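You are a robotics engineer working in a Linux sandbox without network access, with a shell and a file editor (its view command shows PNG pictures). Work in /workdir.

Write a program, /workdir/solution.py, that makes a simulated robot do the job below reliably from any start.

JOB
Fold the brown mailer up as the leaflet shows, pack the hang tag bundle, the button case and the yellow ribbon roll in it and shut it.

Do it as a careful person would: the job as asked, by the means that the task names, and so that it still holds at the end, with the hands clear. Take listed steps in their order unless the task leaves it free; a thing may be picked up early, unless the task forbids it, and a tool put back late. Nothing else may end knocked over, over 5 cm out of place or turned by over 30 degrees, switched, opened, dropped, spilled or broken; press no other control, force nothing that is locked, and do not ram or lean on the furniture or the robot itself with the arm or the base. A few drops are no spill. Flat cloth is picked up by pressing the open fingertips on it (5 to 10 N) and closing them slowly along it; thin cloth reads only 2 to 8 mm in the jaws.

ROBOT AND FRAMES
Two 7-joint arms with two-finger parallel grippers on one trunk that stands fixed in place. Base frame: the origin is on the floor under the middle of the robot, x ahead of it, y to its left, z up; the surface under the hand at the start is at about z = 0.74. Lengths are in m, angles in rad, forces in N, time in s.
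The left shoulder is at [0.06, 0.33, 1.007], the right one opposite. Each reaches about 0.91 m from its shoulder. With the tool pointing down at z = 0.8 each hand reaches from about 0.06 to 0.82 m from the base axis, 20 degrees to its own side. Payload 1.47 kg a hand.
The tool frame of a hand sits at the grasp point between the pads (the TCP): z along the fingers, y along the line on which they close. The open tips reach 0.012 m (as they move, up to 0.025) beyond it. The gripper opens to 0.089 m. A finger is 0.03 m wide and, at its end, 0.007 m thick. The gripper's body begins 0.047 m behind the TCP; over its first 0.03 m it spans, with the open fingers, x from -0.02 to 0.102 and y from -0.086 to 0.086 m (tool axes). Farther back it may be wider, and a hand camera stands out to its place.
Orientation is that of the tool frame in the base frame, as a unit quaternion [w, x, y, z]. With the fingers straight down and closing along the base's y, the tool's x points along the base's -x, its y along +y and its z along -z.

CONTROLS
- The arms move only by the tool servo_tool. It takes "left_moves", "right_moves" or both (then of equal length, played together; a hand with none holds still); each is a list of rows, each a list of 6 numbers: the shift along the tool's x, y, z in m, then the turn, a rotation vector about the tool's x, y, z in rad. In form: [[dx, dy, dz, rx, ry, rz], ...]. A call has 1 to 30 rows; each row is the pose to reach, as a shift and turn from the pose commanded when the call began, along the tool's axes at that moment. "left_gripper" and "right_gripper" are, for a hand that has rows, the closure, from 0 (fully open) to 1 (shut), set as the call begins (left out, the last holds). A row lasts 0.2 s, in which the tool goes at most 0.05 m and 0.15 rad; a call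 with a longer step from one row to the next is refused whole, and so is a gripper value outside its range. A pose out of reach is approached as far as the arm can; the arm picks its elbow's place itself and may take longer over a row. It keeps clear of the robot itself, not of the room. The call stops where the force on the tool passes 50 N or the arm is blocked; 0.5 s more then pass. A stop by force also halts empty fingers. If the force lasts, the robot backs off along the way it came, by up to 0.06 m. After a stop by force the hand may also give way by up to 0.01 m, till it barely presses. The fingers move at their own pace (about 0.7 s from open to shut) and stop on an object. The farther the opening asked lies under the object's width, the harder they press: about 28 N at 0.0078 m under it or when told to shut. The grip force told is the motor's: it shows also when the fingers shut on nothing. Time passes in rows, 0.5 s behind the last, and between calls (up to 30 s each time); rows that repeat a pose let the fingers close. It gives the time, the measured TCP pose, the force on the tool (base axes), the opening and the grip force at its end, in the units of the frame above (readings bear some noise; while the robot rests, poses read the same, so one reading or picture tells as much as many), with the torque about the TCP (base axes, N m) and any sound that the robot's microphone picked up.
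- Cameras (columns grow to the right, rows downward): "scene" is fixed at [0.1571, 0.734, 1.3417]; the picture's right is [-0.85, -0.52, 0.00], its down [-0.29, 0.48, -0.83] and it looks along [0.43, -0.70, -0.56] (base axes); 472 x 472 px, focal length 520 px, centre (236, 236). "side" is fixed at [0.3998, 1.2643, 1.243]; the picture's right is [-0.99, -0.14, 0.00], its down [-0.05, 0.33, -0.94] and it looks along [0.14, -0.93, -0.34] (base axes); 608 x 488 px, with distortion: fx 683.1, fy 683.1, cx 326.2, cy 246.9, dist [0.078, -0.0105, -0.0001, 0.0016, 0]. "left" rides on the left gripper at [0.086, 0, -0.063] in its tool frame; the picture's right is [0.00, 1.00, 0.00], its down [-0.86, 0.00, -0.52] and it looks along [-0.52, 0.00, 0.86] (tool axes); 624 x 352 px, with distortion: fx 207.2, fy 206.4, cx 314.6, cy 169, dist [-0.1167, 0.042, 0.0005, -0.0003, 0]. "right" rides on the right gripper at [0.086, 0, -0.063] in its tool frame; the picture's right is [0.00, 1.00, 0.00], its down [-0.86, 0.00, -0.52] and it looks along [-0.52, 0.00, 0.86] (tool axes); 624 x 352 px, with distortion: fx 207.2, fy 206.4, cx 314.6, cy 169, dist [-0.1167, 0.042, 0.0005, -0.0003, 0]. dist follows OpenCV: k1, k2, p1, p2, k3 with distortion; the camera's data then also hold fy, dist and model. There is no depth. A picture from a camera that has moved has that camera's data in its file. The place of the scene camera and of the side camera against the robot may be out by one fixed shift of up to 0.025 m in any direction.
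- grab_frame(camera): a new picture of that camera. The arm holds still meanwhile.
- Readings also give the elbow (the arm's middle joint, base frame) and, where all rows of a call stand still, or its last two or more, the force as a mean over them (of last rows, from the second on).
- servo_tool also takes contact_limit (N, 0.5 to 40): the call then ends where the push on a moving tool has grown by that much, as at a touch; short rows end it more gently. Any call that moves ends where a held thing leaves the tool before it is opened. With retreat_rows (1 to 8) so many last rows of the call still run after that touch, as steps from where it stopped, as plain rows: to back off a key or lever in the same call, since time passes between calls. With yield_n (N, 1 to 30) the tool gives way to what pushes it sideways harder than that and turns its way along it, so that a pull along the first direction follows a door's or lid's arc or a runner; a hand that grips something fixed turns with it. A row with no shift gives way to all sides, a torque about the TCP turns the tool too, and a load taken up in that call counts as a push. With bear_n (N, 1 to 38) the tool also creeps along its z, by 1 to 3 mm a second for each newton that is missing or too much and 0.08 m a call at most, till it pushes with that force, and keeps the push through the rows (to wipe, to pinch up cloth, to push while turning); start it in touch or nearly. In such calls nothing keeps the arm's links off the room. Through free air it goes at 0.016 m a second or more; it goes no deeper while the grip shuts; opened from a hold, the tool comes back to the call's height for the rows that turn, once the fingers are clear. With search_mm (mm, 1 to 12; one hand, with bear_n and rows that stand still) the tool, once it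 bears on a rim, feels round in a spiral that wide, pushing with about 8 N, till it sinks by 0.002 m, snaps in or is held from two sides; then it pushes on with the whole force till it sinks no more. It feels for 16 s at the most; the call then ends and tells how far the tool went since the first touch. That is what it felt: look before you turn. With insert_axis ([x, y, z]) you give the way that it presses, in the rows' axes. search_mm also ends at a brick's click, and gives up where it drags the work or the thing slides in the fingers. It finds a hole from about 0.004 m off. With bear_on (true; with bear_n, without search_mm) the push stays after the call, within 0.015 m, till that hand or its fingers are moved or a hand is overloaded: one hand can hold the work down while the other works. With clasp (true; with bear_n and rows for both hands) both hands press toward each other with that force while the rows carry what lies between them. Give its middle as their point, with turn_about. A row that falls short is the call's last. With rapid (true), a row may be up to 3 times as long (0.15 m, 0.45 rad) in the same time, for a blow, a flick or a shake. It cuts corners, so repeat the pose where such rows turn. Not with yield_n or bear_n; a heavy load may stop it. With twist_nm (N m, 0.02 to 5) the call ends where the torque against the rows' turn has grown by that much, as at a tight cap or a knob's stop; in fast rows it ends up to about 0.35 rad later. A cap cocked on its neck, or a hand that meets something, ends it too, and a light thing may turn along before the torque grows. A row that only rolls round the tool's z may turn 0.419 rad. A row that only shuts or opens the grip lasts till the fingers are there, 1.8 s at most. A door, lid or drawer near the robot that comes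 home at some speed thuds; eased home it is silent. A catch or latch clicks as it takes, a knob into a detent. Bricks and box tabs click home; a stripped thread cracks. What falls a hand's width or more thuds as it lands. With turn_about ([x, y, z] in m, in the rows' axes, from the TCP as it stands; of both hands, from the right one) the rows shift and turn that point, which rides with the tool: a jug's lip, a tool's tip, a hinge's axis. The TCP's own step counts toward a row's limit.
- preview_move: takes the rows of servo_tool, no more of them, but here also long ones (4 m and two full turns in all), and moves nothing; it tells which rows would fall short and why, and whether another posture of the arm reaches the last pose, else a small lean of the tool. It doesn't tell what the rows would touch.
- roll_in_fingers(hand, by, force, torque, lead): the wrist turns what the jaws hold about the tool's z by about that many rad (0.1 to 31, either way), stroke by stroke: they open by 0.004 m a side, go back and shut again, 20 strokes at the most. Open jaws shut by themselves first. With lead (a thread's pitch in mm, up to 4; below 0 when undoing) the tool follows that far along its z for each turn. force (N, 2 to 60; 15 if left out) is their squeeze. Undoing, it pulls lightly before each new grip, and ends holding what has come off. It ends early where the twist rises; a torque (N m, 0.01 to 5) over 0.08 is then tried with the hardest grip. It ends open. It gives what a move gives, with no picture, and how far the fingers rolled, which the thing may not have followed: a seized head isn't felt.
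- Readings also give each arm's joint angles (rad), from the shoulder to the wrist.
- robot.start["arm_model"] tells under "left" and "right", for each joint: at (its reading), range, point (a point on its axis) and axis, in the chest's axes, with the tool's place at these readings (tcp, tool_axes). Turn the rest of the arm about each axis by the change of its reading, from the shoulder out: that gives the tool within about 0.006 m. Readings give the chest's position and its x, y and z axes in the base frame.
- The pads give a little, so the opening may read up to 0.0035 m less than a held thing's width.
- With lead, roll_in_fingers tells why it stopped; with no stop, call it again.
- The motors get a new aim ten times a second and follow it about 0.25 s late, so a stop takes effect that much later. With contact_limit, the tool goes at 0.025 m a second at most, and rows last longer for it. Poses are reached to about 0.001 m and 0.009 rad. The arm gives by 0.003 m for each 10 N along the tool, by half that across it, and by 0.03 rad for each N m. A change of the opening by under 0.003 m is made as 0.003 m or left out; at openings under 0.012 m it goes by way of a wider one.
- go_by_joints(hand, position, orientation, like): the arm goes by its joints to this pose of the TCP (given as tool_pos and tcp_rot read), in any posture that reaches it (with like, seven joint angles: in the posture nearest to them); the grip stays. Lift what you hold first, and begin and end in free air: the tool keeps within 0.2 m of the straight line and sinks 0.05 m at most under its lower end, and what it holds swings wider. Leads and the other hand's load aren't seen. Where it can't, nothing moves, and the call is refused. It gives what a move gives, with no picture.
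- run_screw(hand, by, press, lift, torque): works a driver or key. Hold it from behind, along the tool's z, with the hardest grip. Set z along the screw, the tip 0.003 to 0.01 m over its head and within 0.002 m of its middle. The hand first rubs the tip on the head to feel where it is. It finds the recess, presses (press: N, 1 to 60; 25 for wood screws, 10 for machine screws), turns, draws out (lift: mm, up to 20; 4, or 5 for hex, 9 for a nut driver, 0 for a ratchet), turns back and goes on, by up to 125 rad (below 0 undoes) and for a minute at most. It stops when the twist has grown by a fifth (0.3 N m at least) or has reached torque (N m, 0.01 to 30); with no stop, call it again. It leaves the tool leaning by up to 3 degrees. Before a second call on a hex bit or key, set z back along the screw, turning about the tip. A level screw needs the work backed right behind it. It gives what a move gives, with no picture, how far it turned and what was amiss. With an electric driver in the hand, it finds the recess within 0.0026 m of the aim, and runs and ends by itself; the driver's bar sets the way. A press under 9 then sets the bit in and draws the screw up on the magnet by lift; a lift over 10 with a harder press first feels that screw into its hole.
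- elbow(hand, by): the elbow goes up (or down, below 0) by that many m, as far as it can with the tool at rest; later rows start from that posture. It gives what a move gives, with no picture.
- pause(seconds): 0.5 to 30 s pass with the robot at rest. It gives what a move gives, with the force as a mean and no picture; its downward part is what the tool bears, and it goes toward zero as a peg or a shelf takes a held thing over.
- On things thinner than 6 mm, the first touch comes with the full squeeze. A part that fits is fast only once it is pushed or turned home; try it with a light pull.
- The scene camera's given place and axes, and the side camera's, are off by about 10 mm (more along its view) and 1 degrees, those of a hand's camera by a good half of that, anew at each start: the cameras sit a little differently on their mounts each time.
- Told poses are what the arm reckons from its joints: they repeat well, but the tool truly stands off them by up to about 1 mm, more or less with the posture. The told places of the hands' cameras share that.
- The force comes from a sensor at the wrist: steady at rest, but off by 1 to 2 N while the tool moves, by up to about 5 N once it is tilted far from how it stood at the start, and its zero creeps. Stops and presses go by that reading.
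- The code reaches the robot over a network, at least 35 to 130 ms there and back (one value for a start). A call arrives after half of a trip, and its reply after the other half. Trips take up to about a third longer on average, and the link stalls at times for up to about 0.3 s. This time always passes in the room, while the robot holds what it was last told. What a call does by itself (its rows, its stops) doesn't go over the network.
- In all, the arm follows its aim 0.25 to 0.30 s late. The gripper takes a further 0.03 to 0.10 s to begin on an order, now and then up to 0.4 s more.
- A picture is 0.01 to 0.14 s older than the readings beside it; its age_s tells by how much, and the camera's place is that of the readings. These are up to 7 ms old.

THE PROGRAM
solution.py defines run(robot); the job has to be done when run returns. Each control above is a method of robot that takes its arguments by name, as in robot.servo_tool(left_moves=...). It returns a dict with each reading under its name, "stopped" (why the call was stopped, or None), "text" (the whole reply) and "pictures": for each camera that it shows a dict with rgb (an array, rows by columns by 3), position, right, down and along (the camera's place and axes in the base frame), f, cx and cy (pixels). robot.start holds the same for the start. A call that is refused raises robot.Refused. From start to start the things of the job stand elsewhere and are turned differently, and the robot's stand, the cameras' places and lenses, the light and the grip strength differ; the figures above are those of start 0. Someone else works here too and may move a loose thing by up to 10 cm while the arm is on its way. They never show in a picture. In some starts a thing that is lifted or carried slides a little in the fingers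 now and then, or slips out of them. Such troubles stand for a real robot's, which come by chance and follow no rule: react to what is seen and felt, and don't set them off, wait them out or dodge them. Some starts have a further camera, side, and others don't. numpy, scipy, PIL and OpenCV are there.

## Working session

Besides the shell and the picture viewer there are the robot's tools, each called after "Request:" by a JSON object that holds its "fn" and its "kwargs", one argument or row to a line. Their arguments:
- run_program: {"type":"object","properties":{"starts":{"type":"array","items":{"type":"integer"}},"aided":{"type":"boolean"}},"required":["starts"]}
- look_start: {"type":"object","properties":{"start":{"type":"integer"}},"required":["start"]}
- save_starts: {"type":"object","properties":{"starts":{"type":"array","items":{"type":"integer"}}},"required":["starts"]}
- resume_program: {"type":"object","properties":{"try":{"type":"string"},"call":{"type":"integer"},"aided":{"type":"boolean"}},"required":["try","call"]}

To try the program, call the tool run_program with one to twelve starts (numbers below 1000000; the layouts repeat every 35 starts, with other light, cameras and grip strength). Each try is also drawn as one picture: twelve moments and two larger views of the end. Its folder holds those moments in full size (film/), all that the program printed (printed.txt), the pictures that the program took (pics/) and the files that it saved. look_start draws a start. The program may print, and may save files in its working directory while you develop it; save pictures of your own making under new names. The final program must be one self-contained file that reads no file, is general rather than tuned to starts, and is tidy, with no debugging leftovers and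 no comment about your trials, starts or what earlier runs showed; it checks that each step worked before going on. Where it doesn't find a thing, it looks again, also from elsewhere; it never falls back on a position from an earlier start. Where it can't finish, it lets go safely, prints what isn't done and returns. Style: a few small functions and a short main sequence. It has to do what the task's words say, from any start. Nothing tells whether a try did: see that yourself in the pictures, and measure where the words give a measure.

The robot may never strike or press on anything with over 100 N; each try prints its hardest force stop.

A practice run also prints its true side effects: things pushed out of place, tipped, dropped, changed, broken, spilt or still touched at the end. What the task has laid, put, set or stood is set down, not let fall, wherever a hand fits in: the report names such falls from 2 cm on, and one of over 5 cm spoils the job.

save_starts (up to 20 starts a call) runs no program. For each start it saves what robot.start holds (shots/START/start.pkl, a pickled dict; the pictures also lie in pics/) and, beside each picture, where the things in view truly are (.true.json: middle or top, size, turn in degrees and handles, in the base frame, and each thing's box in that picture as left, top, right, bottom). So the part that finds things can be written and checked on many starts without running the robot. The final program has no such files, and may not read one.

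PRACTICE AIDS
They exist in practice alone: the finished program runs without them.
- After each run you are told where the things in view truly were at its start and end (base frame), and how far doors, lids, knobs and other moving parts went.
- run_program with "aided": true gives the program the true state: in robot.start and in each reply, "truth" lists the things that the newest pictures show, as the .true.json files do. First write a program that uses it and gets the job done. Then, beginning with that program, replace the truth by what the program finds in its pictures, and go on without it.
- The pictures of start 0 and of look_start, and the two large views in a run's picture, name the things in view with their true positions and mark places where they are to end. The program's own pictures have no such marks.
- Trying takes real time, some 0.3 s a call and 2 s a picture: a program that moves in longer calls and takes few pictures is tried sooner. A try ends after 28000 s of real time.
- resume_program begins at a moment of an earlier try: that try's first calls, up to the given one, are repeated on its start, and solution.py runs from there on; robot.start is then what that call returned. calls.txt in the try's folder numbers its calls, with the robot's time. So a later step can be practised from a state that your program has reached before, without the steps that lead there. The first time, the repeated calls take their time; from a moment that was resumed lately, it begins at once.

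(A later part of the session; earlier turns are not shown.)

```bash
cd /workdir && cat parts/5_fold.py parts/6_main.py parts/dev.py tools/mk.py
```

```text
# ------------------------------------------------------------ moving the mailer

def at_edge(edge):
    """The blank with its front wall out over the table's edge, turned to suit the right arm."""
    return Mailer(edge + 72, 50, -65)


def way_to_edge(box, edge):
    """Poses of the blank: to where it has room to turn, round, and out to the edge."""
    goal = at_edge(edge)
    yaw = wrap(goal.yaw, box.yaw)
    stops = np.array([[*(box.place + box.turn @ PIVOT), box.yaw], [*turning_spot(edge), box.yaw],
                      [*turning_spot(edge), yaw], [*(goal.place + goal.turn @ PIVOT), yaw]])
    way = [stops[0]]
    for a, b in zip(stops, stops[1:]):
        way += list(np.linspace(a, b, int(np.linalg.norm((b - a) * (1, 1, 1, 5)) / 25) + 2)[1:])
    return [Mailer(*(stop[:3] - rot(stop[3] * Z) @ PIVOT)[:2], stop[3]) for stop in way]


def in_corner(box, corner, camera=Y, height=0.7, gap=0):
    """Shut fingers on the table, in the corner between an ear and a side wall."""
    return box.pose(np.r_[corner * (np.array([151, 77]) + gap), height], -Z, camera)


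def stroke(way, corner):
    """As much of the way as the arms can go with the right hand in this corner."""
    for n, box in enumerate(way):
        poses = {s: in_corner(box, s * corner) for s in HAND}
        reach = [np.linalg.norm(stretch(s, poses[s])) for s in HAND]
        apart = poses[-1][0][1] - poses[1][0][1]
        if abs(box.yaw - way[0].yaw) > 92 or apart < 70 or min(reach) < 240 or max(reach) > 695:
            return way[:n]
    return way


def drag_to_edge(job):
    """Slide the flat blank between two fingertips, in as many strokes as it takes."""
    arms = job.arms
    for _ in range(2 * TRIES):
        if job.box.is_near(at_edge(job.edge), 9, 4):
            return
        way = way_to_edge(job.box, job.edge)
        corner = max(np.array([(1, 1), (1, -1), (-1, 1), (-1, -1)]), key=lambda c: len(stroke(way, c)))
        way = stroke(way, corner)
        if len(way) < 2:
            raise Trouble('the blank is out of reach')
        cameras = {s: Y * np.sign(way[len(way) // 2].turn[:, 1] @ heading(25 * s)) for s in HAND}

        def cage(boxes, **place):
            return {s: [in_corner(box, s * corner, cameras[s], **place) for box in boxes] for s in HAND}

        arms.enter({s: p[0] for s, p in cage(way[:1], height=14, gap=8).items()}, grip={-1: 0, 1: 0})
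        if not arms.move(cage(way[:1], gap=8), step=3, touch=5):
            arms.move(cage(way[:1]), step=3)
            arms.move(cage(way[1:]), step=13)
            arms.move(cage(way[-1:], height=2, gap=4))
        job.box = way[-1]
        job.look()
    raise Trouble('the blank did not get to the edge of the table')


def centre(job):
    """Slide the mailer by its front wall to where both arms work best, unless it is there."""
    arms, goal = job.arms, Mailer(max(490, job.edge + 85), MIDDLE, -90, job.box.folds)
    if job.box.is_near(goal, 22, 7):
        return

    def on_wall(box, height):
        return box.pose((0, -59, height), -Z, X)

    arms.enter({1: on_wall(job.box, 80)}, grip={1: 34})
    arms.move({1: on_wall(job.box, 38)}, step=10)
    pinch_card(arms, 1)
    arms.move({1: on_wall(goal, 39)}, step=15, turn=4.5)
    arms.grip({1: 30})
    job.box = goal
    job.look()


def pinch_card(arms, *sides):
    arms.grip(dict.fromkeys(sides, 0))
    check_card(arms, *sides)


def check_card(arms, *sides):
    if not all(1 < arms.width(s) < 9 for s in sides):
        raise Trouble('the card is not in the fingers')


# -------------------------------------------------------- front and back walls

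def press_down(arms, side, pose):
    """Come down the last bit onto the card and bear on it."""
    arms.move({side: raised(pose, 16)}, step=20)
    arms.move({side: pose}, step=4)


def on_base(box):
    return box.pose((-30, 18, -2.5), lean(24, 90), -X)


def on_side_wall(box, side):
    """Open fingers pressing a flat side wall to the table."""
    return box.pose((190 * side, 0, -7.5), lean(15, 90 - 90 * side), side * X, tip(70, 15))


def under_front(box, angle, tilt=45, push=2):
    """Shut fingers, from the robot's side, under the front wall at an angle."""
    along, face = rot(-angle * X) @ -Y, rot(-angle * X) @ Z
    fingers, flat = lean(tilt, -90), rot(tilt * X) @ Y
    crease = np.array([-30, push - 59, 1.5])
    if angle < 90 - tilt:
        point = crease + 63 * along - 1.5 * face + 14 * fingers - 6.3 * flat
    else:
        point = crease + 49 * along - (1.5 + 5 * abs(flat @ face)) * face
    return box.pose(point, fingers, -X)


def under_lid(box, angle, x=-48):
    """Shut left fingers behind the lid, which is in line with the back wall at an angle."""
    along, face = rot(angle * X) @ Y, rot(angle * X) @ Z
    tilt, azimuth = (np.interp(angle, (26, 80, 120, 150), v) for v in ((55, 50, 35, 25), (190, 175, 135, 120)))
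    tool = axes(lean(tilt, azimuth), heading(azimuth - 90))
    depth = np.clip((x + 77) / max(tool[0, 2], 0.1), 0, 35)
    corners = np.array([(i, j * (5 + k / 12), -k) for i, j, k in product((-15, 15), (-1, 1), (0, depth))]) @ tool.T
    point = (x, 59, 1.5) + 198 * along - (1.5 + (corners @ face).max()) * face
    return box.pose(point, tool[:, 2], tool[:, 0])


def crease_front(job):
    """Lift the front wall from below, where it stands out over the table's edge."""
    drag_to_edge(job)
    arms, box = job.arms, job.box
    arms.enter({-1: raised(on_base(box), 40), 1: under_front(box, 60, 25, -70)}, grip={-1: 0, 1: 0})
    press_down(arms, -1, on_base(box))
    arms.move({1: [under_front(box, 20, 25, -14), under_front(box, 0, 25, -12)]}, step=20)
    arms.move({1: [under_front(box, angle, 25, 1) for angle in (0, 5, 10, 15)]}, step=4)
    arms.move({1: [under_front(box, angle, np.interp(angle, (15, 40), (25, 45))) for angle in range(20, 101, 5)]},
              step=6, wait=10)
    arms.move({1: [under_front(box, angle, push=0) for angle in (90, 80, 70, 60)] + [under_front(box, 60, push=-25)]},
              step=12)


def crease_back(job):
    """Press the sprung front wall down so that the lid tips up, get under the lid and lift it."""
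    arms, box = job.arms, job.box

    def on_front(angle):
        c, s = cs(angle)
        return box.pose((30, -59 - 34 * c + 6.5 * s, 2 + 34 * s), -Z, X)

    front, above = box.folds['front wall'], box.pose((30, -70, 90), -Z, X)
    holding = box.pose((20, -5, -2), lean(18, -45), X)
    arms.enter({1: above, -1: under_lid(box, 30, -190)}, grip={-1: 0, 1: 0})
    arms.move({1: on_front(front + 10), -1: under_lid(box, 26, -165)}, step=20)
    arms.move({1: [on_front(angle) for angle in np.linspace(front, 0, 5)]}, step=6)
    arms.move({-1: under_lid(box, 26)}, step=20)
    arms.move({1: [on_front(20), on_front(40), above]}, step=8)
    arms.move({1: raised(holding, 60)}, step=20)
    press_down(arms, 1, holding)
    arms.move({-1: [under_lid(box, angle) for angle in range(32, 97, 8)]}, step=18, wait=10)
    arms.move({-1: [under_lid(box, angle) for angle in range(88, 23, -8)] + [under_lid(box, 24, -170)]}, step=25)


def raise_front(job):
    """Overbend the front wall so that it springs back to upright."""
    arms, box = job.arms, job.box
    arms.enter({-1: raised(on_base(box), 100), 1: under_front(box, 60, push=-50)}, grip={-1: 0, 1: 0})
    press_down(arms, -1, on_base(box))
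    arms.move({1: under_front(box, 25, push=-10)}, step=10)
    arms.move({1: [under_front(box, angle) for angle in np.linspace(30, 149, 13)]}, step=6, wait=40)
    arms.move({1: [under_front(box, angle, push=0) for angle in range(140, 69, -10)] + [under_front(box, 70, push=-25)]},
              step=12)


def raise_back(job):
    """Overbend the back wall, by the lid, so that it springs back to upright."""
    arms, box = job.arms, job.box
    arms.enter({-1: under_lid(box, 26, -170), 1: raised(on_side_wall(box, 1), 100)}, grip={-1: 0, 1: 70})
    press_down(arms, 1, on_side_wall(box, 1))
    arms.move({-1: under_lid(box, 26)}, step=20)
    arms.move({-1: [under_lid(box, angle) for angle in range(32, 153, 8)]}, step=18, wait=40)
    arms.move({-1: [under_lid(box, angle) for angle in range(144, 63, -8)] + [under_lid(box, 64, -170)]}, step=25)


# ---------------------------------------------------------- ears and side walls

def behind_ear(box, side, end, angle, gap=0):
    """Shut fingers on the outside of the back (end 1) or front (end -1) ear at an angle."""
    c, s = cs(angle)
    along, face = np.array([side * c, -end * s, 0]), np.array([side * s, end * c, 0])
    azimuth = np.interp(angle, (0, 45, 90, 150), (15, 0, -20, -50) if end > 0 else (-30, -25, -20, -15))
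    fingers = lean(np.interp(angle, (0, 90, 150), (45, 42, 36)), azimuth) * (side, 1, 1)
    camera = heading(azimuth + 90) * (side, 1, 1)
    corners = np.array(list(product((-15, 15), (-5, 5), [0]))) @ axes(fingers, camera).T
    touching = np.average(corners, axis=0, weights=np.exp(-(corners @ face) / 2))
    point = (90 * side, 60 * end, 0) + (38 - touching @ along) * along + (1.5 + gap - (corners @ face).min()) * face
    return box.pose(point + (6 - corners[:, 2].min()) * Z, fingers, camera)


def fold_ears(job, side):
    """Overbend the two ears of one side so that they stay turned in."""
    centre(job)
    arms, box = job.arms, job.box
    arms.enter({-side: raised(on_side_wall(box, -side), 100), side: drawn_back(behind_ear(box, side, 1, -15, 12), 120)},
               grip={-side: 70, side: 0})
    press_down(arms, -side, on_side_wall(box, -side))
    for end, most in ((1, 150), (-1, 144)):
        start = behind_ear(box, side, end, -15, 12)
        arms.move({side: [drawn_back(start, 75), start]}, step=25)
        arms.move({side: [behind_ear(box, side, end, angle) for angle in np.linspace(-5, most, 14)]}, step=9, wait=30)
        arms.move({side: [behind_ear(box, side, end, angle) for angle in np.linspace(most, 75, 6)]}, step=12)
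        arms.move({side: drawn_back(arms.aim[side], 90)})


def on_front_wall(box, side, lift=0, roll=0):
    """The jaws round the front wall, with the mailer lifted and rolled by them."""
    turn = rot(side * roll * Y)
    return box.pose(turn @ (52 * side, -59, 34) + lift * Z, turn @ lean(25, 90 - 90 * side), side * X)


def at_side(box, side, x, z, tilt, width, y=-28, slant=35):
    """The outer fingertip at (x, z) beside a side wall; the hand slants forward, clear of the lid."""
    c, s = cs(tilt)
    point = side * (x - c * width / 2), y, z + s * width / 2
    return box.pose(point, rot(side * tilt * Y) @ lean(slant, -90), Y, tip(width, -15))


def raise_side(arms, box, side):
    """Lift the mailer to get a finger under a side wall, stand that up and turn its top in."""
    def under(angle, radius=112):
        c, s = cs(angle)
        return at_side(box, side, 96.7 + radius * c, radius * s - 3.5, 55, 0)

    holding = on_front_wall(box, -side)
    arms.enter({-side: drawn_back(holding, 70), side: at_side(box, side, 260, 70, 55, 0)}, grip={-side: 40, side: 0})
    arms.move({-side: holding, side: at_side(box, side, 250, 22, 55, 0)}, step=15)
    pinch_card(arms, -side)
    arms.move({-side: on_front_wall(box, -side, 35, 8)}, step=8)
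    check_card(arms, -side)
    arms.move({side: at_side(box, side, 203, 22, 55, 0)}, step=10)
    arms.move({-side: holding, side: under(23)}, step=8)
    arms.move({side: [under(angle) for angle in range(30, 91, 10)] + [under(88, 100)]}, step=12)
    arms.move({side: at_side(box, side, 131, 54, 55, 48)}, grip={side: 48}, step=20, wait=2)
    arms.move({side: [at_side(box, side, x, z, tilt, 48) for x, z, tilt in ((100, 52, 55), (98.5, 51, 40), (97.5, 50, 27))]},
              step=6, turn=4)


def tuck_in_side(arms, box, side, depth):
    """Close the jaws down on a side wall so that its tabs sink into their slots."""
    arms.move({side: [at_side(box, side, 96.5, 47, 0, 48), at_side(box, side, 96, 25, 0, 48, -22, 28)]}, step=5, turn=4)
    for width, z in ((38, 19), (30, 14), (24, 12), (17, 12), (12, 18)):
        arms.move({side: at_side(box, side, 95.5, z, 0, width, -22, 28)}, grip={side: width}, step=10, wait=2)
    arms.grip({side: 6})
    arms.move({side: raised(arms.aim[side], -depth)}, step=3, wait=2)
    arms.grip({side: 24})


def press_side_home(arms, box, side):
    def on_top(height):
        return box.pose((88 * side, -4, height), lean(25, -90), Y, tip(0, -15))

    arms.move({side: arms.shifted(side, box.turn @ (0, -30, 80))})
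    arms.move({side: [on_top(82), on_top(70)]}, grip={side: 0}, step=8)
    arms.move({side: on_top(55)}, step=3, wait=3)
    arms.move({side: [on_top(85), raised(box.pose((100 * side, -50, 85), lean(25, -90), Y), 20)]})


def roll_side(job, side):
    """Stand a side wall up, roll its inner wall over the ears and lock it till it clicks."""
    centre(job)
    arms, box, clicks = job.arms, job.box, job.arms.clicks
    first = box.folds[HAND[-side] + ' outer wall'] < 45
    raise_side(arms, box, side)
    if first:
        # Nothing holds the back wall upright yet, so the free hand does while its ear is trapped.
        arms.grip({-side: 30})
        arms.move({-side: drawn_back(arms.aim[-side], 70)})
        arms.move({-side: [under_lid(box, 110, -200), under_lid(box, 68, -200), under_lid(box, 68)]}, grip={-side: 0})
        arms.move({-side: [under_lid(box, angle) for angle in (80, 90, 98)]}, step=10)
    for depth in (10, 12, 14):
        tuck_in_side(arms, box, side, depth)
        if first and depth == 10:
            arms.move({-side: [under_lid(box, 75), under_lid(box, 75, -200)]})
        press_side_home(arms, box, side)
        if arms.clicks >= clicks + 2:
            break
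        arms.move({side: at_side(box, side, 100, 85, 0, 48, -45)}, grip={side: 48}, wait=3)
    else:
        raise Trouble(f'the {HAND[side]} wall did not click home')
    if not first:
        arms.grip({-side: 30})
        arms.move({-side: drawn_back(arms.aim[-side], 70)})


# ---------------------------------------------------------------------- the lid

def on_lid(tilt, point):
    """A point of the lid, which has come forward from upright by tilt; z runs from its crease to the tuck flap's."""
    return (0, 59, 64.5) + rot(tilt * X) @ point


def on_tuck(box, angle, tilt=0):
    """The right jaws round the tuck flap, from the side."""
    flap = rot((tilt + angle) * X)
    return box.pose(on_lid(tilt, (52, 0, 114.4)) + flap @ (32 * Z), flap @ lean(70, 0), flap @ -Z)


def on_wing(box, side, angle, tilt=3):
    """The jaws round a wing of the lid."""
    lid, along = rot(tilt * X), heading(-angle) * (side, 1, 1)
    return box.pose(on_lid(tilt, (82 * side, 0, 66) + 20 * along), lid @ (-along - Z) / np.sqrt(2), lid @ Z)


def lid_press(box, tilt, along=114.4):
    return box.pose(on_lid(tilt, (15, 0, along)) + 3 * Z, lean(12, 0), Y)


def astride(box, tilt, angle, slant):
    """Open jaws over the ridge between lid and tuck flap, which set the angles of both."""
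    point = on_lid(tilt, (5, 0, 114.4)) + rot((tilt + angle) * X) @ (0, 1.5, 33)
    return box.pose(point, lean(slant, -90), X, tip(43, 0, 21.5))


def fold_tuck(job):
    centre(job)
    arms, box = job.arms, job.box
    tilt, angle = box.folds['lid'] + box.folds['back wall'] - 90, box.folds['tuck flap']
    start, holding = on_tuck(box, angle, tilt), on_front_wall(box, -1)
    arms.enter({1: drawn_back(start, 90), -1: drawn_back(holding, 80)}, grip={1: 50, -1: 26})
    arms.move({1: start, -1: holding}, step=20)
    pinch_card(arms, -1, 1)
    arms.move({1: [on_tuck(box, a) for a in np.linspace(angle, 115, 8)]}, step=10, wait=30)
    arms.move({1: [on_tuck(box, a) for a in (100, 86, 72)]}, step=10)
    arms.grip({1: 24, -1: 24})
    arms.move({1: drawn_back(arms.aim[1], 110), -1: drawn_back(holding, 90)})
    arms.move({-1: arms.shifted(-1, box.turn @ (-60, 0, 30))})


def release_wing(arms, box, side):
    arms.grip({side: 16})
    arms.move({side: drawn_back(on_wing(box, side, 90, 30), 60)}, step=15)
    arms.move({side: arms.shifted(side, box.turn @ (120 * side, 0, 70))})
    arms.withdraw(box.place, [side])


def fold_wings(job):
    """Fold both wings in, lead them inside the walls and leave the lid half lowered."""
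    centre(job)
    arms, box = job.arms, job.box
    tilt = box.folds['lid'] + box.folds['back wall'] - 90
    start = {s: on_wing(box, s, box.folds[HAND[s] + ' lid wing'], tilt) for s in HAND}
    arms.enter({s: drawn_back(start[s], 150) for s in HAND}, grip={-1: 50, 1: 50})
    for s in HAND:
        arms.take_posture(s, [1.88, -1.6, -1.24, 1.97, -0.9, 1.3, -0.86])
    arms.move(start, step=20)
    pinch_card(arms, -1, 1)
    arms.move({s: [on_wing(box, s, a) for a in np.linspace(box.folds[HAND[s] + ' lid wing'], 93, 8)] for s in HAND},
              step=10)
    arms.move({s: [on_wing(box, s, 93, t) for t in (10, 20, 30)] for s in HAND}, step=8)
    release_wing(arms, box, 1)
    arms.enter({1: raised(lid_press(box, 30), 30)}, grip={1: 0})
    arms.move({1: raised(lid_press(box, 30), -1)}, step=8)
    release_wing(arms, box, -1)
    arms.move({1: [lid_press(box, t) for t in (37, 44, 52)]}, step=8, wait=25)
    arms.move({1: [lid_press(box, t) for t in (44, 36, 28)]}, step=10)


def shut(job):
    """Bend the tuck flap in behind the front wall and press the lid home."""
    arms, box = job.arms, job.box
    tilt, angle = box.folds['lid'] + box.folds['back wall'] - 90, box.folds['tuck flap']
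    arms.enter({1: raised(astride(box, tilt, angle, 0), 25)}, grip={1: 43})
    course = [(tilt, angle + 5, 0), (tilt + 2, 86, 0), (tilt + 3, 98, 0), (tilt + 4, 110, 0),
              (50, 112, 10), (58, 112, 18), (64, 111, 24), (69, 106, 28)]
    arms.move({1: [astride(box, *point) for point in course]}, step=4)
    arms.move({1: raised(arms.aim[1], 60)}, grip={1: 60}, step=8)
    arms.move({1: raised(lid_press(box, 65, 100), 25)}, grip={1: 0})
    arms.move({1: [lid_press(box, t, 100) for t in (70, 80, 86, 92.5)]}, step=6, wait=25)


# --------------------------------------------------------------- main sequence

def prepare(job):
    if job.box is None:
        job.survey()
    clear_table(job)


def ears(side):
    return {f'{HAND[side]} front ear': 90, f'{HAND[side]} back ear': 90}


def walls(side):
    return {f'{HAND[side]} {part}': 90 for part in ('outer wall', 'wall top', 'inner wall')}


# what is done, how, and the angles at which the creases should then rest
STEPS = [
    ('make room', prepare, {}),
    ('crease the front wall', crease_front, {'front wall': 50}),
    ('crease the back wall', crease_back, {'back wall': 42, 'front wall': 38}),
    ('stand the front wall up', raise_front, {'front wall': 84}),
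    ('stand the back wall up', raise_back, {'back wall': 82}),
    ('fold the right ears in', partial(fold_ears, side=1), ears(1)),
    ('fold the left ears in', partial(fold_ears, side=-1), ears(-1)),
    ('roll the right wall in', partial(roll_side, side=1), walls(1)),
    ('roll the left wall in', partial(roll_side, side=-1), walls(-1)),
    ('pack the things', pack, {}),
    ('fold the tuck flap', fold_tuck, {'tuck flap': 65, 'lid': 5}),
    ('fold the wings in', fold_wings, {'lid': 35, 'left lid wing': 85, 'right lid wing': 85}),
    ('shut the lid', shut, {'lid': 90, 'tuck flap': 90}),
]


def carry_out(job, action, folds):
    """Do one step and look whether it worked; try again if it did not."""
    for _ in range(TRIES):
        try:
            action(job)
            trouble = None
        except Trouble as error:
            trouble = error
            job.arms.let_go()
        if job.box:
            job.look(folds)
            short = [name for name, angle in folds.items() if job.box.folds[name] < angle - 15]
            if not short and not trouble:
                return
            trouble = trouble or Trouble(f'not folded far enough: {", ".join(short)}')
    raise trouble


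def run(robot):
    job = Job(robot)
    for n, (_, action, folds) in enumerate(STEPS):
        try:
            carry_out(job, action, folds)
        except Trouble as trouble:
            print(f'Gave up: {trouble}. Not done: {"; ".join(step[0] for step in STEPS[n:])}.')
            with suppress(Trouble):
                job.arms.let_go()
                job.arms.withdraw(job.box.place if job.box else 450 * X)
            return
    print('The mailer is folded, packed and shut.')


# ======================= development harness =======================
import sys as _sys, pickle as _pickle, time as _time
np.set_printoptions(suppress=True,precision=1,linewidth=220)
_SH={'front wall':'F','back wall':'B','left front ear':'eLF','right front ear':'eRF','left back ear':'eLB','right back ear':'eRB','left outer wall':'Lo','left wall top':'Lt','left inner wall':'Li','right outer wall':'Ro','right wall top':'Rt','right inner wall':'Ri','lid':'lid','tuck flap':'tuck','left lid wing':'wL','right lid wing':'wR'}
_D=dict(T={},fresh={},n=0,job=None,log=[],looks=[],pics=[],states=[],seen={})
def _note(r):
    t=r.get('truth',[]); t=t['things'] if isinstance(t,dict) else t
    _D['fresh']={x['name']:x for x in t}; _D['T'].update(_D['fresh']); _D['seen'].update(_D['fresh'])
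def _true(T):
    m=T.get('brown mailer')
    if not m: return None
    yaw=m['yaw']; P=[T.get(f'brown mailer {k} outer wall') for k in('left','right')]
    if all(P): yaw=bearing(np.array(P[1]['pivot'])-P[0]['pivot'])
    return Mailer(m['centre'][0]*1e3,m['centre'][1]*1e3,yaw),{n[13:]:t['now'] for n,t in T.items() if 'now' in t and n.startswith('brown')}
def _L(*a): _D['log'].append(' '.join(map(str,a)))
def _P(*a): _L(*a); print(*a)
_call=Arms.call
def _dcall(self,control,**k):
    r=_call(self,control,**k); _D['n']+=1; _note(r)
    if control=='grab_frame': _D['pics'].append((k['camera'],r['pictures'][k['camera']],self.pose(1 if k['camera']=='right' else -1)))
    if r.get('stopped') or 'out of reach' in r['text']: _L('   !',control,r.get('stopped'),*[l[:300] for l in r['text'].split('\n') if 'out of reach' in l])
    if r.get('heard'): _L('   heard',r['heard'])
    return r
Arms.call=_dcall
_move=Arms.move
def _dmove(self,*a,**k):
    f=_sys._getframe(1)
    while f.f_code.co_name in('grip','enter'): f=f.f_back
    try: return _move(self,*a,**k)
    finally:
        b=_D['job'].box or Mailer(0,0,0); T=_D['fresh']; t=_true(T); s=''
        for h in HAND:
            p,R=self.pose(h); q=b.turn.T@(p+R@tip(self.width(h))-b.place); J=np.abs(self.reading[HAND[h]+'_joint angles'])
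            if q[2]<250: s+=f" {HAND[h][0]}{np.round(q).astype(int)}F{b.turn.T@self.reading[HAND[h]+'_wrist_force']}w{self.width(h):.0f}"
            if J[[0,2,4,6]].max()>2.9: s+=f" J{HAND[h][0]}{np.round(self.reading[HAND[h]+'_joint angles'],1)}"
        if t: s+=f" m{np.round(b.turn.T@(t[0].place-b.place))[:2].astype(int)}y{wrap(t[0].yaw-b.yaw):.0f}t{T['brown mailer']['tilt']} "+' '.join(f"{_SH[n]}{v:.0f}" for n,v in sorted(t[1].items()) if abs(v-b.folds[n])>2.5)
        if 'THINGS' in f.f_code.co_names or f.f_code.co_name in('over',): 
            n=f.f_locals.get('name'); x=T.get(n)
            if x: s+=f" @{np.round(np.array(x['centre'])*1e3-TABLE).astype(int)}y{x['yaw']:.0f}t{x['tilt']}"
        if f.f_code.co_name!='withdraw' or ' J' in s: _L(f"#{_D['n']} {f.f_code.co_name}:{f.f_lineno}{s}")
Arms.move=_dmove
_init=Job.__init__
def _dinit(self,robot):
    _init(self,robot); _D['job']=self; _note(robot.start)
    if RESUME:
        self.box=Mailer(*RESUME['box']); self.edge=RESUME['edge']; self.packed=RESUME['packed']
        self.things={n:(np.array(f[0]),f[1]) if f else None for n,f in RESUME['things'].items()}
        for s in HAND: self.mounts[s][:]=RESUME['mounts'][s]
Job.__init__=_dinit
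def _report(self,tag,prior,folds,views):
    t=_true(_D['seen']); b=self.box
    _D['looks'].append(dict(tag=tag,prior=prior and (*prior.place[:2],prior.yaw,prior.folds),folds=folds,edge=self.edge,mounts={s:m.copy() for s,m in self.mounts.items()},pics=_D['pics'][-(4 if tag=='survey' else 2):],truth=dict(_D['seen'])))
    if not b: return
    s=f"  {tag} ({b.place[0]:.0f},{b.place[1]:.0f},{b.yaw:.0f})"+(f" o{overlap(b,views):.2f}" if views else '')
    if t:
        s+=f" err{(b.place-t[0].place)[:2]}{wrap(b.yaw-t[0].yaw):.1f} "+' '.join(f"{_SH[n]}{b.folds[n]:.0f}/{v:.0f}" for n,v in t[1].items() if abs(v-b.folds[n])>4 or n in(folds or {}))
        if OVERRIDE and (tag!='survey'): self.box=Mailer(*t[0].place[:2],t[0].yaw,{**(prior.folds if prior else {}),**(folds or {}),**t[1]})
    else: s+=' '+' '.join(f"{_SH[n]}{b.folds[n]:.0f}" for n in folds or {})
    _P(s)
_look=Job.look
def _dlook(self,folds=None):
    prior=self.box; self.arms.withdraw(self.box.place); _D['seen']={}; v=None
    try: v=_look(self,folds)
    except Trouble as e:
        _P('  LOOK FAILED',e)
        if not OVERRIDE: raise
        v=self.card_views()
    finally: _report(self,'look',prior,folds,v)
    return v
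Job.look=_dlook
_survey=Job.survey
def _dsurvey(self):
    try: _survey(self)
    finally:
        _report(self,'survey',None,None,None); _P(f'  edge {self.edge}',*self.mounts.values(),*[f"{n[:3]}{f[0][:2]}{f[1]:.0f}" if f else '-' for n,f in self.things.items()])
Job.survey=_dsurvey
_tinit=Trouble.__init__
def _dt(self,*a): _tinit(self,*a); _P(f"  #{_D['n']} TROUBLE",*a)
Trouble.__init__=_dt
_carry=carry_out
def carry_out(job,action,folds):
    k=[s[1] for s in STEPS].index(action)
    if k<FIRST or k>LAST: return
    b=job.box
    _D['states'].append((k,_D['n'],b and dict(box=(float(b.place[0]),float(b.place[1]),float(b.yaw),{n:float(v) for n,v in b.folds.items()}),edge=float(job.edge),packed=list(job.packed),things={n:(f[0].tolist(),float(f[1])) if f else None for n,f in job.things.items()},mounts={s:m.tolist() for s,m in job.mounts.items()})))
    _L(f"== {k} {STEPS[k][0]} after call {_D['n']} clock {job.arms.reading['clock']} real {_time.time()-_D['t0']:.0f}")
    _carry(job,action,folds)
_run=run
def run(robot):
    _D['t0']=_time.time(); _D['n']=BASE
    try: _run(robot)
    finally:
        _L(f"end real {_time.time()-_D['t0']:.0f}")
        open('log.txt','w').write('\n'.join(_D['log'])+'\n'); _pickle.dump(_D['states'],open('states.pkl','wb')); _pickle.dump(_D['looks'],open('looks.pkl','wb'))
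#!/usr/bin/env python3
"""mk.py final | mk.py [o] [last=K] [from=RUN:K] [tries=N] [extra=FILE]"""
import sys,glob,pickle
a=dict((x.split('=')+[1])[:2] for x in sys.argv[1:])
s=''.join(open(f).read() for f in sorted(glob.glob('/workdir/parts/[0-9]_*.py')))
if 'final' not in a:
    st=None;k=n=0
    if 'from' in a:
        r,k=a['from'].split(':'); k=int(k); d=glob.glob(f'/workdir/runs/{int(r):03d}_*')[0]
        _,n,st=[x for x in pickle.load(open(d+'/states.pkl','rb')) if x[0]==k][0]; print('resume',d.split('/')[-1],'call',n)
    s+=f"\nOVERRIDE={'o' in a}; FIRST={k}; LAST={a.get('last',99)}; BASE={n}; RESUME={st!r}\nTRIES={a.get('tries',3)}\n"+open('/workdir/parts/dev.py').read()
    if 'extra' in a: s+=open(a['extra']).read()
open('/workdir/solution.py','w').write(s); compile(s,'solution.py','exec')
```

```bash
cd /workdir && tools/mk.py o tries=1
```

```text
(no output)
```

Request:
{"fn": "run_program", "kwargs": {
  "starts": [33],
  "aided": true
}}

```text
start 33: the program ran to its end; ended at 204 s after 132 calls; force stops 0; side effects: none; picture: runs/048_start33/film.png
truly, at the start (base frame, m): brown mailer middle [0.428, -0.004, 0.741], turned -92.0 degrees; hang tag bundle middle [0.49, -0.325, 0.748], turned -37.0 degrees; brown mailer inside top [0.432, -0.005, 0.743], turned -92.0 degrees; button case middle [0.498, 0.416, 0.748], turned 152.0 degrees; yellow ribbon roll middle [0.59, -0.217, 0.748], turned -40.0 degrees; brown mailer left wall top middle [0.434, 0.155, 0.741], turned to 0.0 degrees (shut 90.0, open 0.0); brown mailer left outer wall middle [0.433, 0.12, 0.741], turned to -0.0 degrees (shut 90.0, open 0.0); brown mailer left inner wall middle [0.435, 0.19, 0.741], turned to 0.0 degrees (shut 90.0, open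 0.0); brown mailer left back ear middle [0.521, 0.108, 0.741], turned to 0.0 degrees (shut 90.0, open 0.0); brown mailer left front ear middle [0.343, 0.115, 0.741], turned to -0.0 degrees (shut 90.0, open 0.0); brown mailer right inner wall middle [0.42, -0.198, 0.741], turned to 0.0 degrees (shut 90.0, open 0.0); brown mailer right wall top middle [0.421, -0.164, 0.741], turned to 0.0 degrees (shut 90.0, open 0.0); brown mailer back wall middle [0.518, -0.008, 0.741], turned to -0.0 degrees (shut 90.0, open 0.0); brown mailer right outer wall middle [0.423, -0.129, 0.741], turned to -0.0 degrees (shut 90.0, open 0.0); brown mailer front wall middle [0.337, -0.001, 0.741], turned to 0.0 degrees (shut 90.0, open 0.0); brown mailer left lid wing middle [0.612, 0.094, 0.741], turned to 0.0 degrees (shut 90.0, open 0.0)
truly, at the end (base frame, m): brown mailer middle [0.412, 0.032, 0.742], turned -67.0 degrees; hang tag bundle middle [0.511, -0.397, 0.748], turned -36.0 degrees; brown mailer inside top [0.416, 0.033, 0.743], turned -67.0 degrees; button case middle [0.503, 0.446, 0.748], turned 152.0 degrees; yellow ribbon roll middle [0.655, -0.395, 0.748], turned -40.0 degrees; brown mailer left back ear middle [0.448, 0.173, 0.742], turned to 0.1 degrees (shut 90.0, open 0.0); brown mailer right front ear middle [0.375, -0.11, 0.742], turned to 0.2 degrees (shut 90.0, open 0.0); brown mailer right outer wall middle [0.461, -0.083, 0.742], turned to -0.0 degrees (shut 90.0, open 0.0); brown mailer right wall top middle [0.475, -0.116, 0.742], turned to 0.2 degrees (shut 90.0, open 0.0); brown mailer left outer wall middle [0.363, 0.147, 0.742], turned to 0.0 degrees (shut 90.0, open 0.0); brown mailer left wall top middle [0.349, 0.179, 0.742], turned to 0.0 degrees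 (shut 90.0, open 0.0); brown mailer right inner wall middle [0.488, -0.147, 0.742], turned to 0.0 degrees (shut 90.0, open 0.0); brown mailer left inner wall middle [0.336, 0.21, 0.742], turned to 0.0 degrees (shut 90.0, open 0.0); brown mailer left lid wing middle [0.536, 0.199, 0.742], turned to 0.1 degrees (shut 90.0, open 0.0); brown mailer back wall middle [0.495, 0.067, 0.742], turned to 0.1 degrees (shut 90.0, open 0.0); brown mailer front wall middle [0.329, -0.004, 0.742], turned to -0.2 degrees (shut 90.0, open 0.0)
truly, parts that move: brown mailer left wall top turns from 90 (shut) to 0 (open) degrees: 0 at the start, 0 to 0 on the way, 0 at the end; brown mailer left outer wall turns from 90 (shut) to 0 (open) degrees: -0 at the start, -0 to -0 on the way, 0 at the end; brown mailer left inner wall turns from 90 (shut) to 0 (open) degrees: 0 at the start, 0 to 0 on the way, 0 at the end; brown mailer left back ear turns from 90 (shut) to 0 (open) degrees: 0 at the start, 0 to 0.1 on the way, 0.1 at the end; brown mailer left front ear turns from 90 (shut) to 0 (open) degrees: -0 at the start, -0.9 to 0.1 on the way, -0.8 at the end; brown mailer right inner wall turns from 90 (shut) to 0 (open) degrees: 0 at the start, 0 to 0 on the way, 0 at the end; brown mailer right wall top turns from 90 (shut) to 0 (open) degrees: 0 at the start, 0 to 0.2 on the way, 0.2 at the end; brown mailer back wall turns from 90 (shut) to 0 (open) degrees: -0 at the start, -0 to 0.1 on the way, 0.1 at the end
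  survey (427,-6,268) err[-1.1 -1.6]-0.1 
  edge 314.6676453428616 [ -6.3  -4.1 -11.8   0.1   0.6  -0.1] [ 4.2  0.9 -5.8 -0.   0.   0.1] but[493.2 411.6]153 han[ 487.6 -323.5]143 yel[ 588.7 -217.6]0
  #18 TROUBLE a move was cut short: stopped in row 8 (left hand): the force on the tool changed by as much as was asked; the commanded pose now lies on the row's line, as far along as the tool got
  #54 TROUBLE a move was cut short: stopped in row 7 (right hand): the force on the tool changed by as much as was asked; the commanded pose now lies on the row's line, as far along as the tool got
  #71 TROUBLE a move was cut short: stopped in row 7 (right hand): the force on the tool changed by as much as was asked; the commanded pose now lies on the row's line, as far along as the tool got
  look (427,-5,268) o0.98 err[-1.1 -1.5]-0.1 
  look (425,17,-72) o0.98 err[-0.3 -1.2]-0.1 
  look (411,30,-67) o0.98 err[-0.7 -1.6]0.0 
  #122 TROUBLE the blank did not get to the edge of the table
  look (411,31,-67) o0.98 err[-0.7 -1.4]0.0 F3/-0
Gave up: the blank did not get to the edge of the table. Not done: crease the front wall; crease the back wall; stand the front wall up; stand the back wall up; fold the right ears in; fold the left ears in; roll the right wall in; roll the left wall in; pack the things; fold the tuck flap; fold the wings in; shut the lid.
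```

```bash
cd /workdir && cat runs/048_start33/log.txt; head -5 runs/048_start33/calls.txt | cut -c1-200; tail -2 runs/048_start33/calls.txt | cut -c1-200; ls runs/048_start33
```

```text
== 0 make room after call 0 clock 0.0 real 0
#1 survey:507 m[428  -4]y-92t0 
  survey (427,-6,268) err[-1.1 -1.6]-0.1 
  edge 314.6676453428616 [ -6.3  -4.1 -11.8   0.1   0.6  -0.1] [ 4.2  0.9 -5.8 -0.   0.   0.1] but[493.2 411.6]153 han[ 487.6 -323.5]143 yel[ 588.7 -217.6]0
#11 pick_up:584 l[-419   52  112]F[-0.1  0.2 -0.1]w89 m[-2  1]y0t0  @[498 416   8]y152t0
#13 pick_up:590 l[-423   56   38]F[ 0.4 -0.4  0. ]w86 m[-2  1]y0t0  @[498 416   8]y152t0
#14 pick_up:591 l[-422   57   14]F[-0.1 -0.3  0.2]w86 m[-2  1]y0t0  @[498 416   8]y152t0
#15 pick_up:593 l[-423   55    5]F[-0.1 -0.3  0.4]w52 m[-2  1]y0t0  @[497 416   8]y152t0
#16 pick_up:595 l[-423   55   35]F[ 0.1 -0.4 -0.3]w52 m[-2  1]y0t0  @[497 416  38]y152t0
#17 park:634 l[-453   60   15]F[ 0.  -0.1 -0.3]w52 m[-2  1]y0t0  @[503 446  18]y152t0
   ! servo_tool stopped in row 8 (left hand): the force on the tool changed by as much as was asked; the commanded pose now lies on the row's line, as far along as the tool got
  #18 TROUBLE a move was cut short: stopped in row 8 (left hand): the force on the tool changed by as much as was asked; the commanded pose now lies on the row's line, as far along as the tool got
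#18 set_down:608 l[-453   60    5]F[ 0.  -0.3  0.7]w52 m[-2  1]y0t0  @[503 446   8]y152t0
#19 let_go:232 l[-453   61    8]F[ 0.1 -0.3  0.2]w68 m[-2  1]y0t0 
#20 let_go:235 l[-448   71   77]F[ 0.  -0.4  0.2]w68 m[-2  1]y0t0 
#25 search:572 m[-2  1]y0t0 
#29 search:572 m[-2  1]y0t0 
#33 search:572 m[-2  1]y0t0 
#37 search:572 m[-2  1]y0t0 
#41 search:572 m[-2  1]y0t0 
#45 search:572 m[-2  1]y0t0 
#47 pick_up:584 r[316  76 112]F[-0.5  0.4  0.3]w89 m[-2  1]y0t0  @[ 490 -325    8]y-37t0
#49 pick_up:590 r[314  72  36]F[-0.4  0.3  0.5]w81 m[-2  1]y0t0  @[ 490 -325    8]y-37t0
#50 pick_up:591 r[314  73  12]F[-0.6  0.3  0.5]w81 m[-2  1]y0t0  @[ 490 -325    8]y-37t0
#51 pick_up:593 r[313  72   5]F[-0.7  0.5  0.6]w47 m[-2  1]y0t0  @[ 490 -324    8]y-36t0
#52 pick_up:595 r[314  71  35]F[-0.5  0.4 -0.1]w47 m[-2  1]y0t0  @[ 490 -324   38]y-36t0
#53 park:634 r[385  95  14]F[-0.5  0.5  0.3]w47 m[-2  1]y0t0  @[ 511 -396   18]y-36t0
   ! servo_tool stopped in row 7 (right hand): the force on the tool changed by as much as was asked; the commanded pose now lies on the row's line, as far along as the tool got
  #54 TROUBLE a move was cut short: stopped in row 7 (right hand): the force on the tool changed by as much as was asked; the commanded pose now lies on the row's line, as far along as the tool got
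#54 set_down:608 r[385  95   5]F[-0.5  0.1  0.7]w47 m[-2  1]y0t0  @[ 511 -397    8]y-36t0
#55 let_go:232 r[385  95   8]F[-0.6  0.3  0.3]w63 m[-2  1]y0t0 
#56 let_go:235 r[392 106  77]F[-0.3  0.4  0.5]w63 m[-2  1]y0t0 
#61 search:572 m[-2  1]y0t0 
#64 pick_up:584 r[203 169 112]F[ 0.  -0.7 -0.2]w89 m[-2  1]y0t0  @[ 590 -217    8]y-40t0
#66 pick_up:590 r[202 170  39]F[ 0.3 -0.8  0.1]w89 m[-2  1]y0t0  @[ 590 -217    8]y-40t0
#67 pick_up:591 r[203 170  14]F[ 0.2 -0.6  0.1]w89 m[-2  1]y0t0  @[ 590 -217    8]y-40t0
#68 pick_up:593 r[205 171   5]F[ 0.  -0.5 -0.1]w53 m[-2  1]y0t0  @[ 590 -217    9]y-40t0
#69 pick_up:595 r[204 170  35]F[ 0.  -0.6 -0.5]w53 m[-2  1]y0t0  @[ 589 -218   39]y-40t0
#70 park:634 r[379 243  15]F[-0.1 -0.6 -0.4]w53 m[-2  1]y0t0  @[ 655 -395   19]y-40t0
   ! servo_tool stopped in row 7 (right hand): the force on the tool changed by as much as was asked; the commanded pose now lies on the row's line, as far along as the tool got
  #71 TROUBLE a move was cut short: stopped in row 7 (right hand): the force on the tool changed by as much as was asked; the commanded pose now lies on the row's line, as far along as the tool got
#71 set_down:608 r[380 243   5]F[-0.1 -0.7  0.2]w53 m[-2  1]y0t0  @[ 655 -395    9]y-40t0
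#72 let_go:232 r[379 243   8]F[ 0.  -0.8 -0.2]w69 m[-2  1]y0t0 
#73 let_go:235 r[367 240  77]F[ 0.  -0.5 -0.4]w69 m[-2  1]y0t0 
#79 search:572 m[-2  1]y0t0 
#83 search:572 m[-2  1]y0t0 
#87 search:572 m[-2  1]y0t0 
#91 search:572 m[-2  1]y0t0 
  look (427,-5,268) o0.98 err[-1.1 -1.5]-0.1 
== 1 crease the front wall after call 98 clock 150.7 real 225
#99 drag_to_edge:747 l[-158  -85   14]F[-0.5 -0.2 -0.3]w0 r[159  85  14]F[-0.1  0.3  0.1]w0 m[0 0]y0t0 
#100 drag_to_edge:748 l[-159  -84    0]F[-0.1 -0.3  0. ]w0 r[159  85   1]F[0. 0. 0.]w0 m[0 0]y0t0 
#101 drag_to_edge:749 l[-151  -76    1]F[-0.8 -0.4  0. ]w0 r[151  77   2]F[1.2 0.3 1.9]w0 m[0 0]y0t0 
#103 drag_to_edge:750 l[-151 -180    0]F[-0.7  0.1  0.2]w0 r[47 94  3]F[2.4 1.  5.6]w0 m[-23  -5]y20t0 
#104 drag_to_edge:751 l[-153 -185    1]F[-0.4 -0.1 -0.2]w0 r[48 98  2]F[-0.4 -1.3  1.9]w0 m[-22  -4]y20t0 
  look (425,17,-72) o0.98 err[-0.3 -1.2]-0.1 
#112 drag_to_edge:747 l[-159  -84   13]F[-0.5  0.1  0.2]w0 r[159  84  14]F[-0.3 -0.1 -0.1]w0 m[0 0]y0t0 
#113 drag_to_edge:748 l[-158  -84    0]F[-0.6 -0.   0.1]w0 r[159  84   1]F[-0.2 -0.2 -0.1]w0 m[0 0]y0t0 
#114 drag_to_edge:749 l[-150  -77    1]F[-1.7 -1.2  3. ]w0 r[151  78   2]F[0.4 0.7 1.1]w0 m[0 1]y0t0 
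#115 drag_to_edge:750 l[-183 -120    0]F[-0.7 -0.1 -0.1]w0 r[98 68  2]F[2.1 0.7 4.8]w0 m[-18 -10]y4t0 
#116 drag_to_edge:751 l[-186 -124    1]F[-0.4 -0.1  0.3]w0 r[99 70  3]F[-1.5 -1.2  3.8]w0 m[-17  -8]y5t0 
  look (411,30,-67) o0.98 err[-0.7 -1.6]0.0 
  #122 TROUBLE the blank did not get to the edge of the table
#123 let_go:232 m[0 0]y0t0 
  look (411,31,-67) o0.98 err[-0.7 -1.4]0.0 F3/-0
#130 let_go:232 m[0 0]y0t0 
end real 327
1 1.4 s servo_tool
2 1.4 s grab_frame
3 1.6 s grab_frame
4 4.8 s servo_tool
5 9.5 s servo_tool
131 203.4 s servo_tool
132 204.2 s servo_tool
calls.txt
film
film.png
log.txt
looks.pkl
pics
printed.txt
solution.py
states.pkl
```

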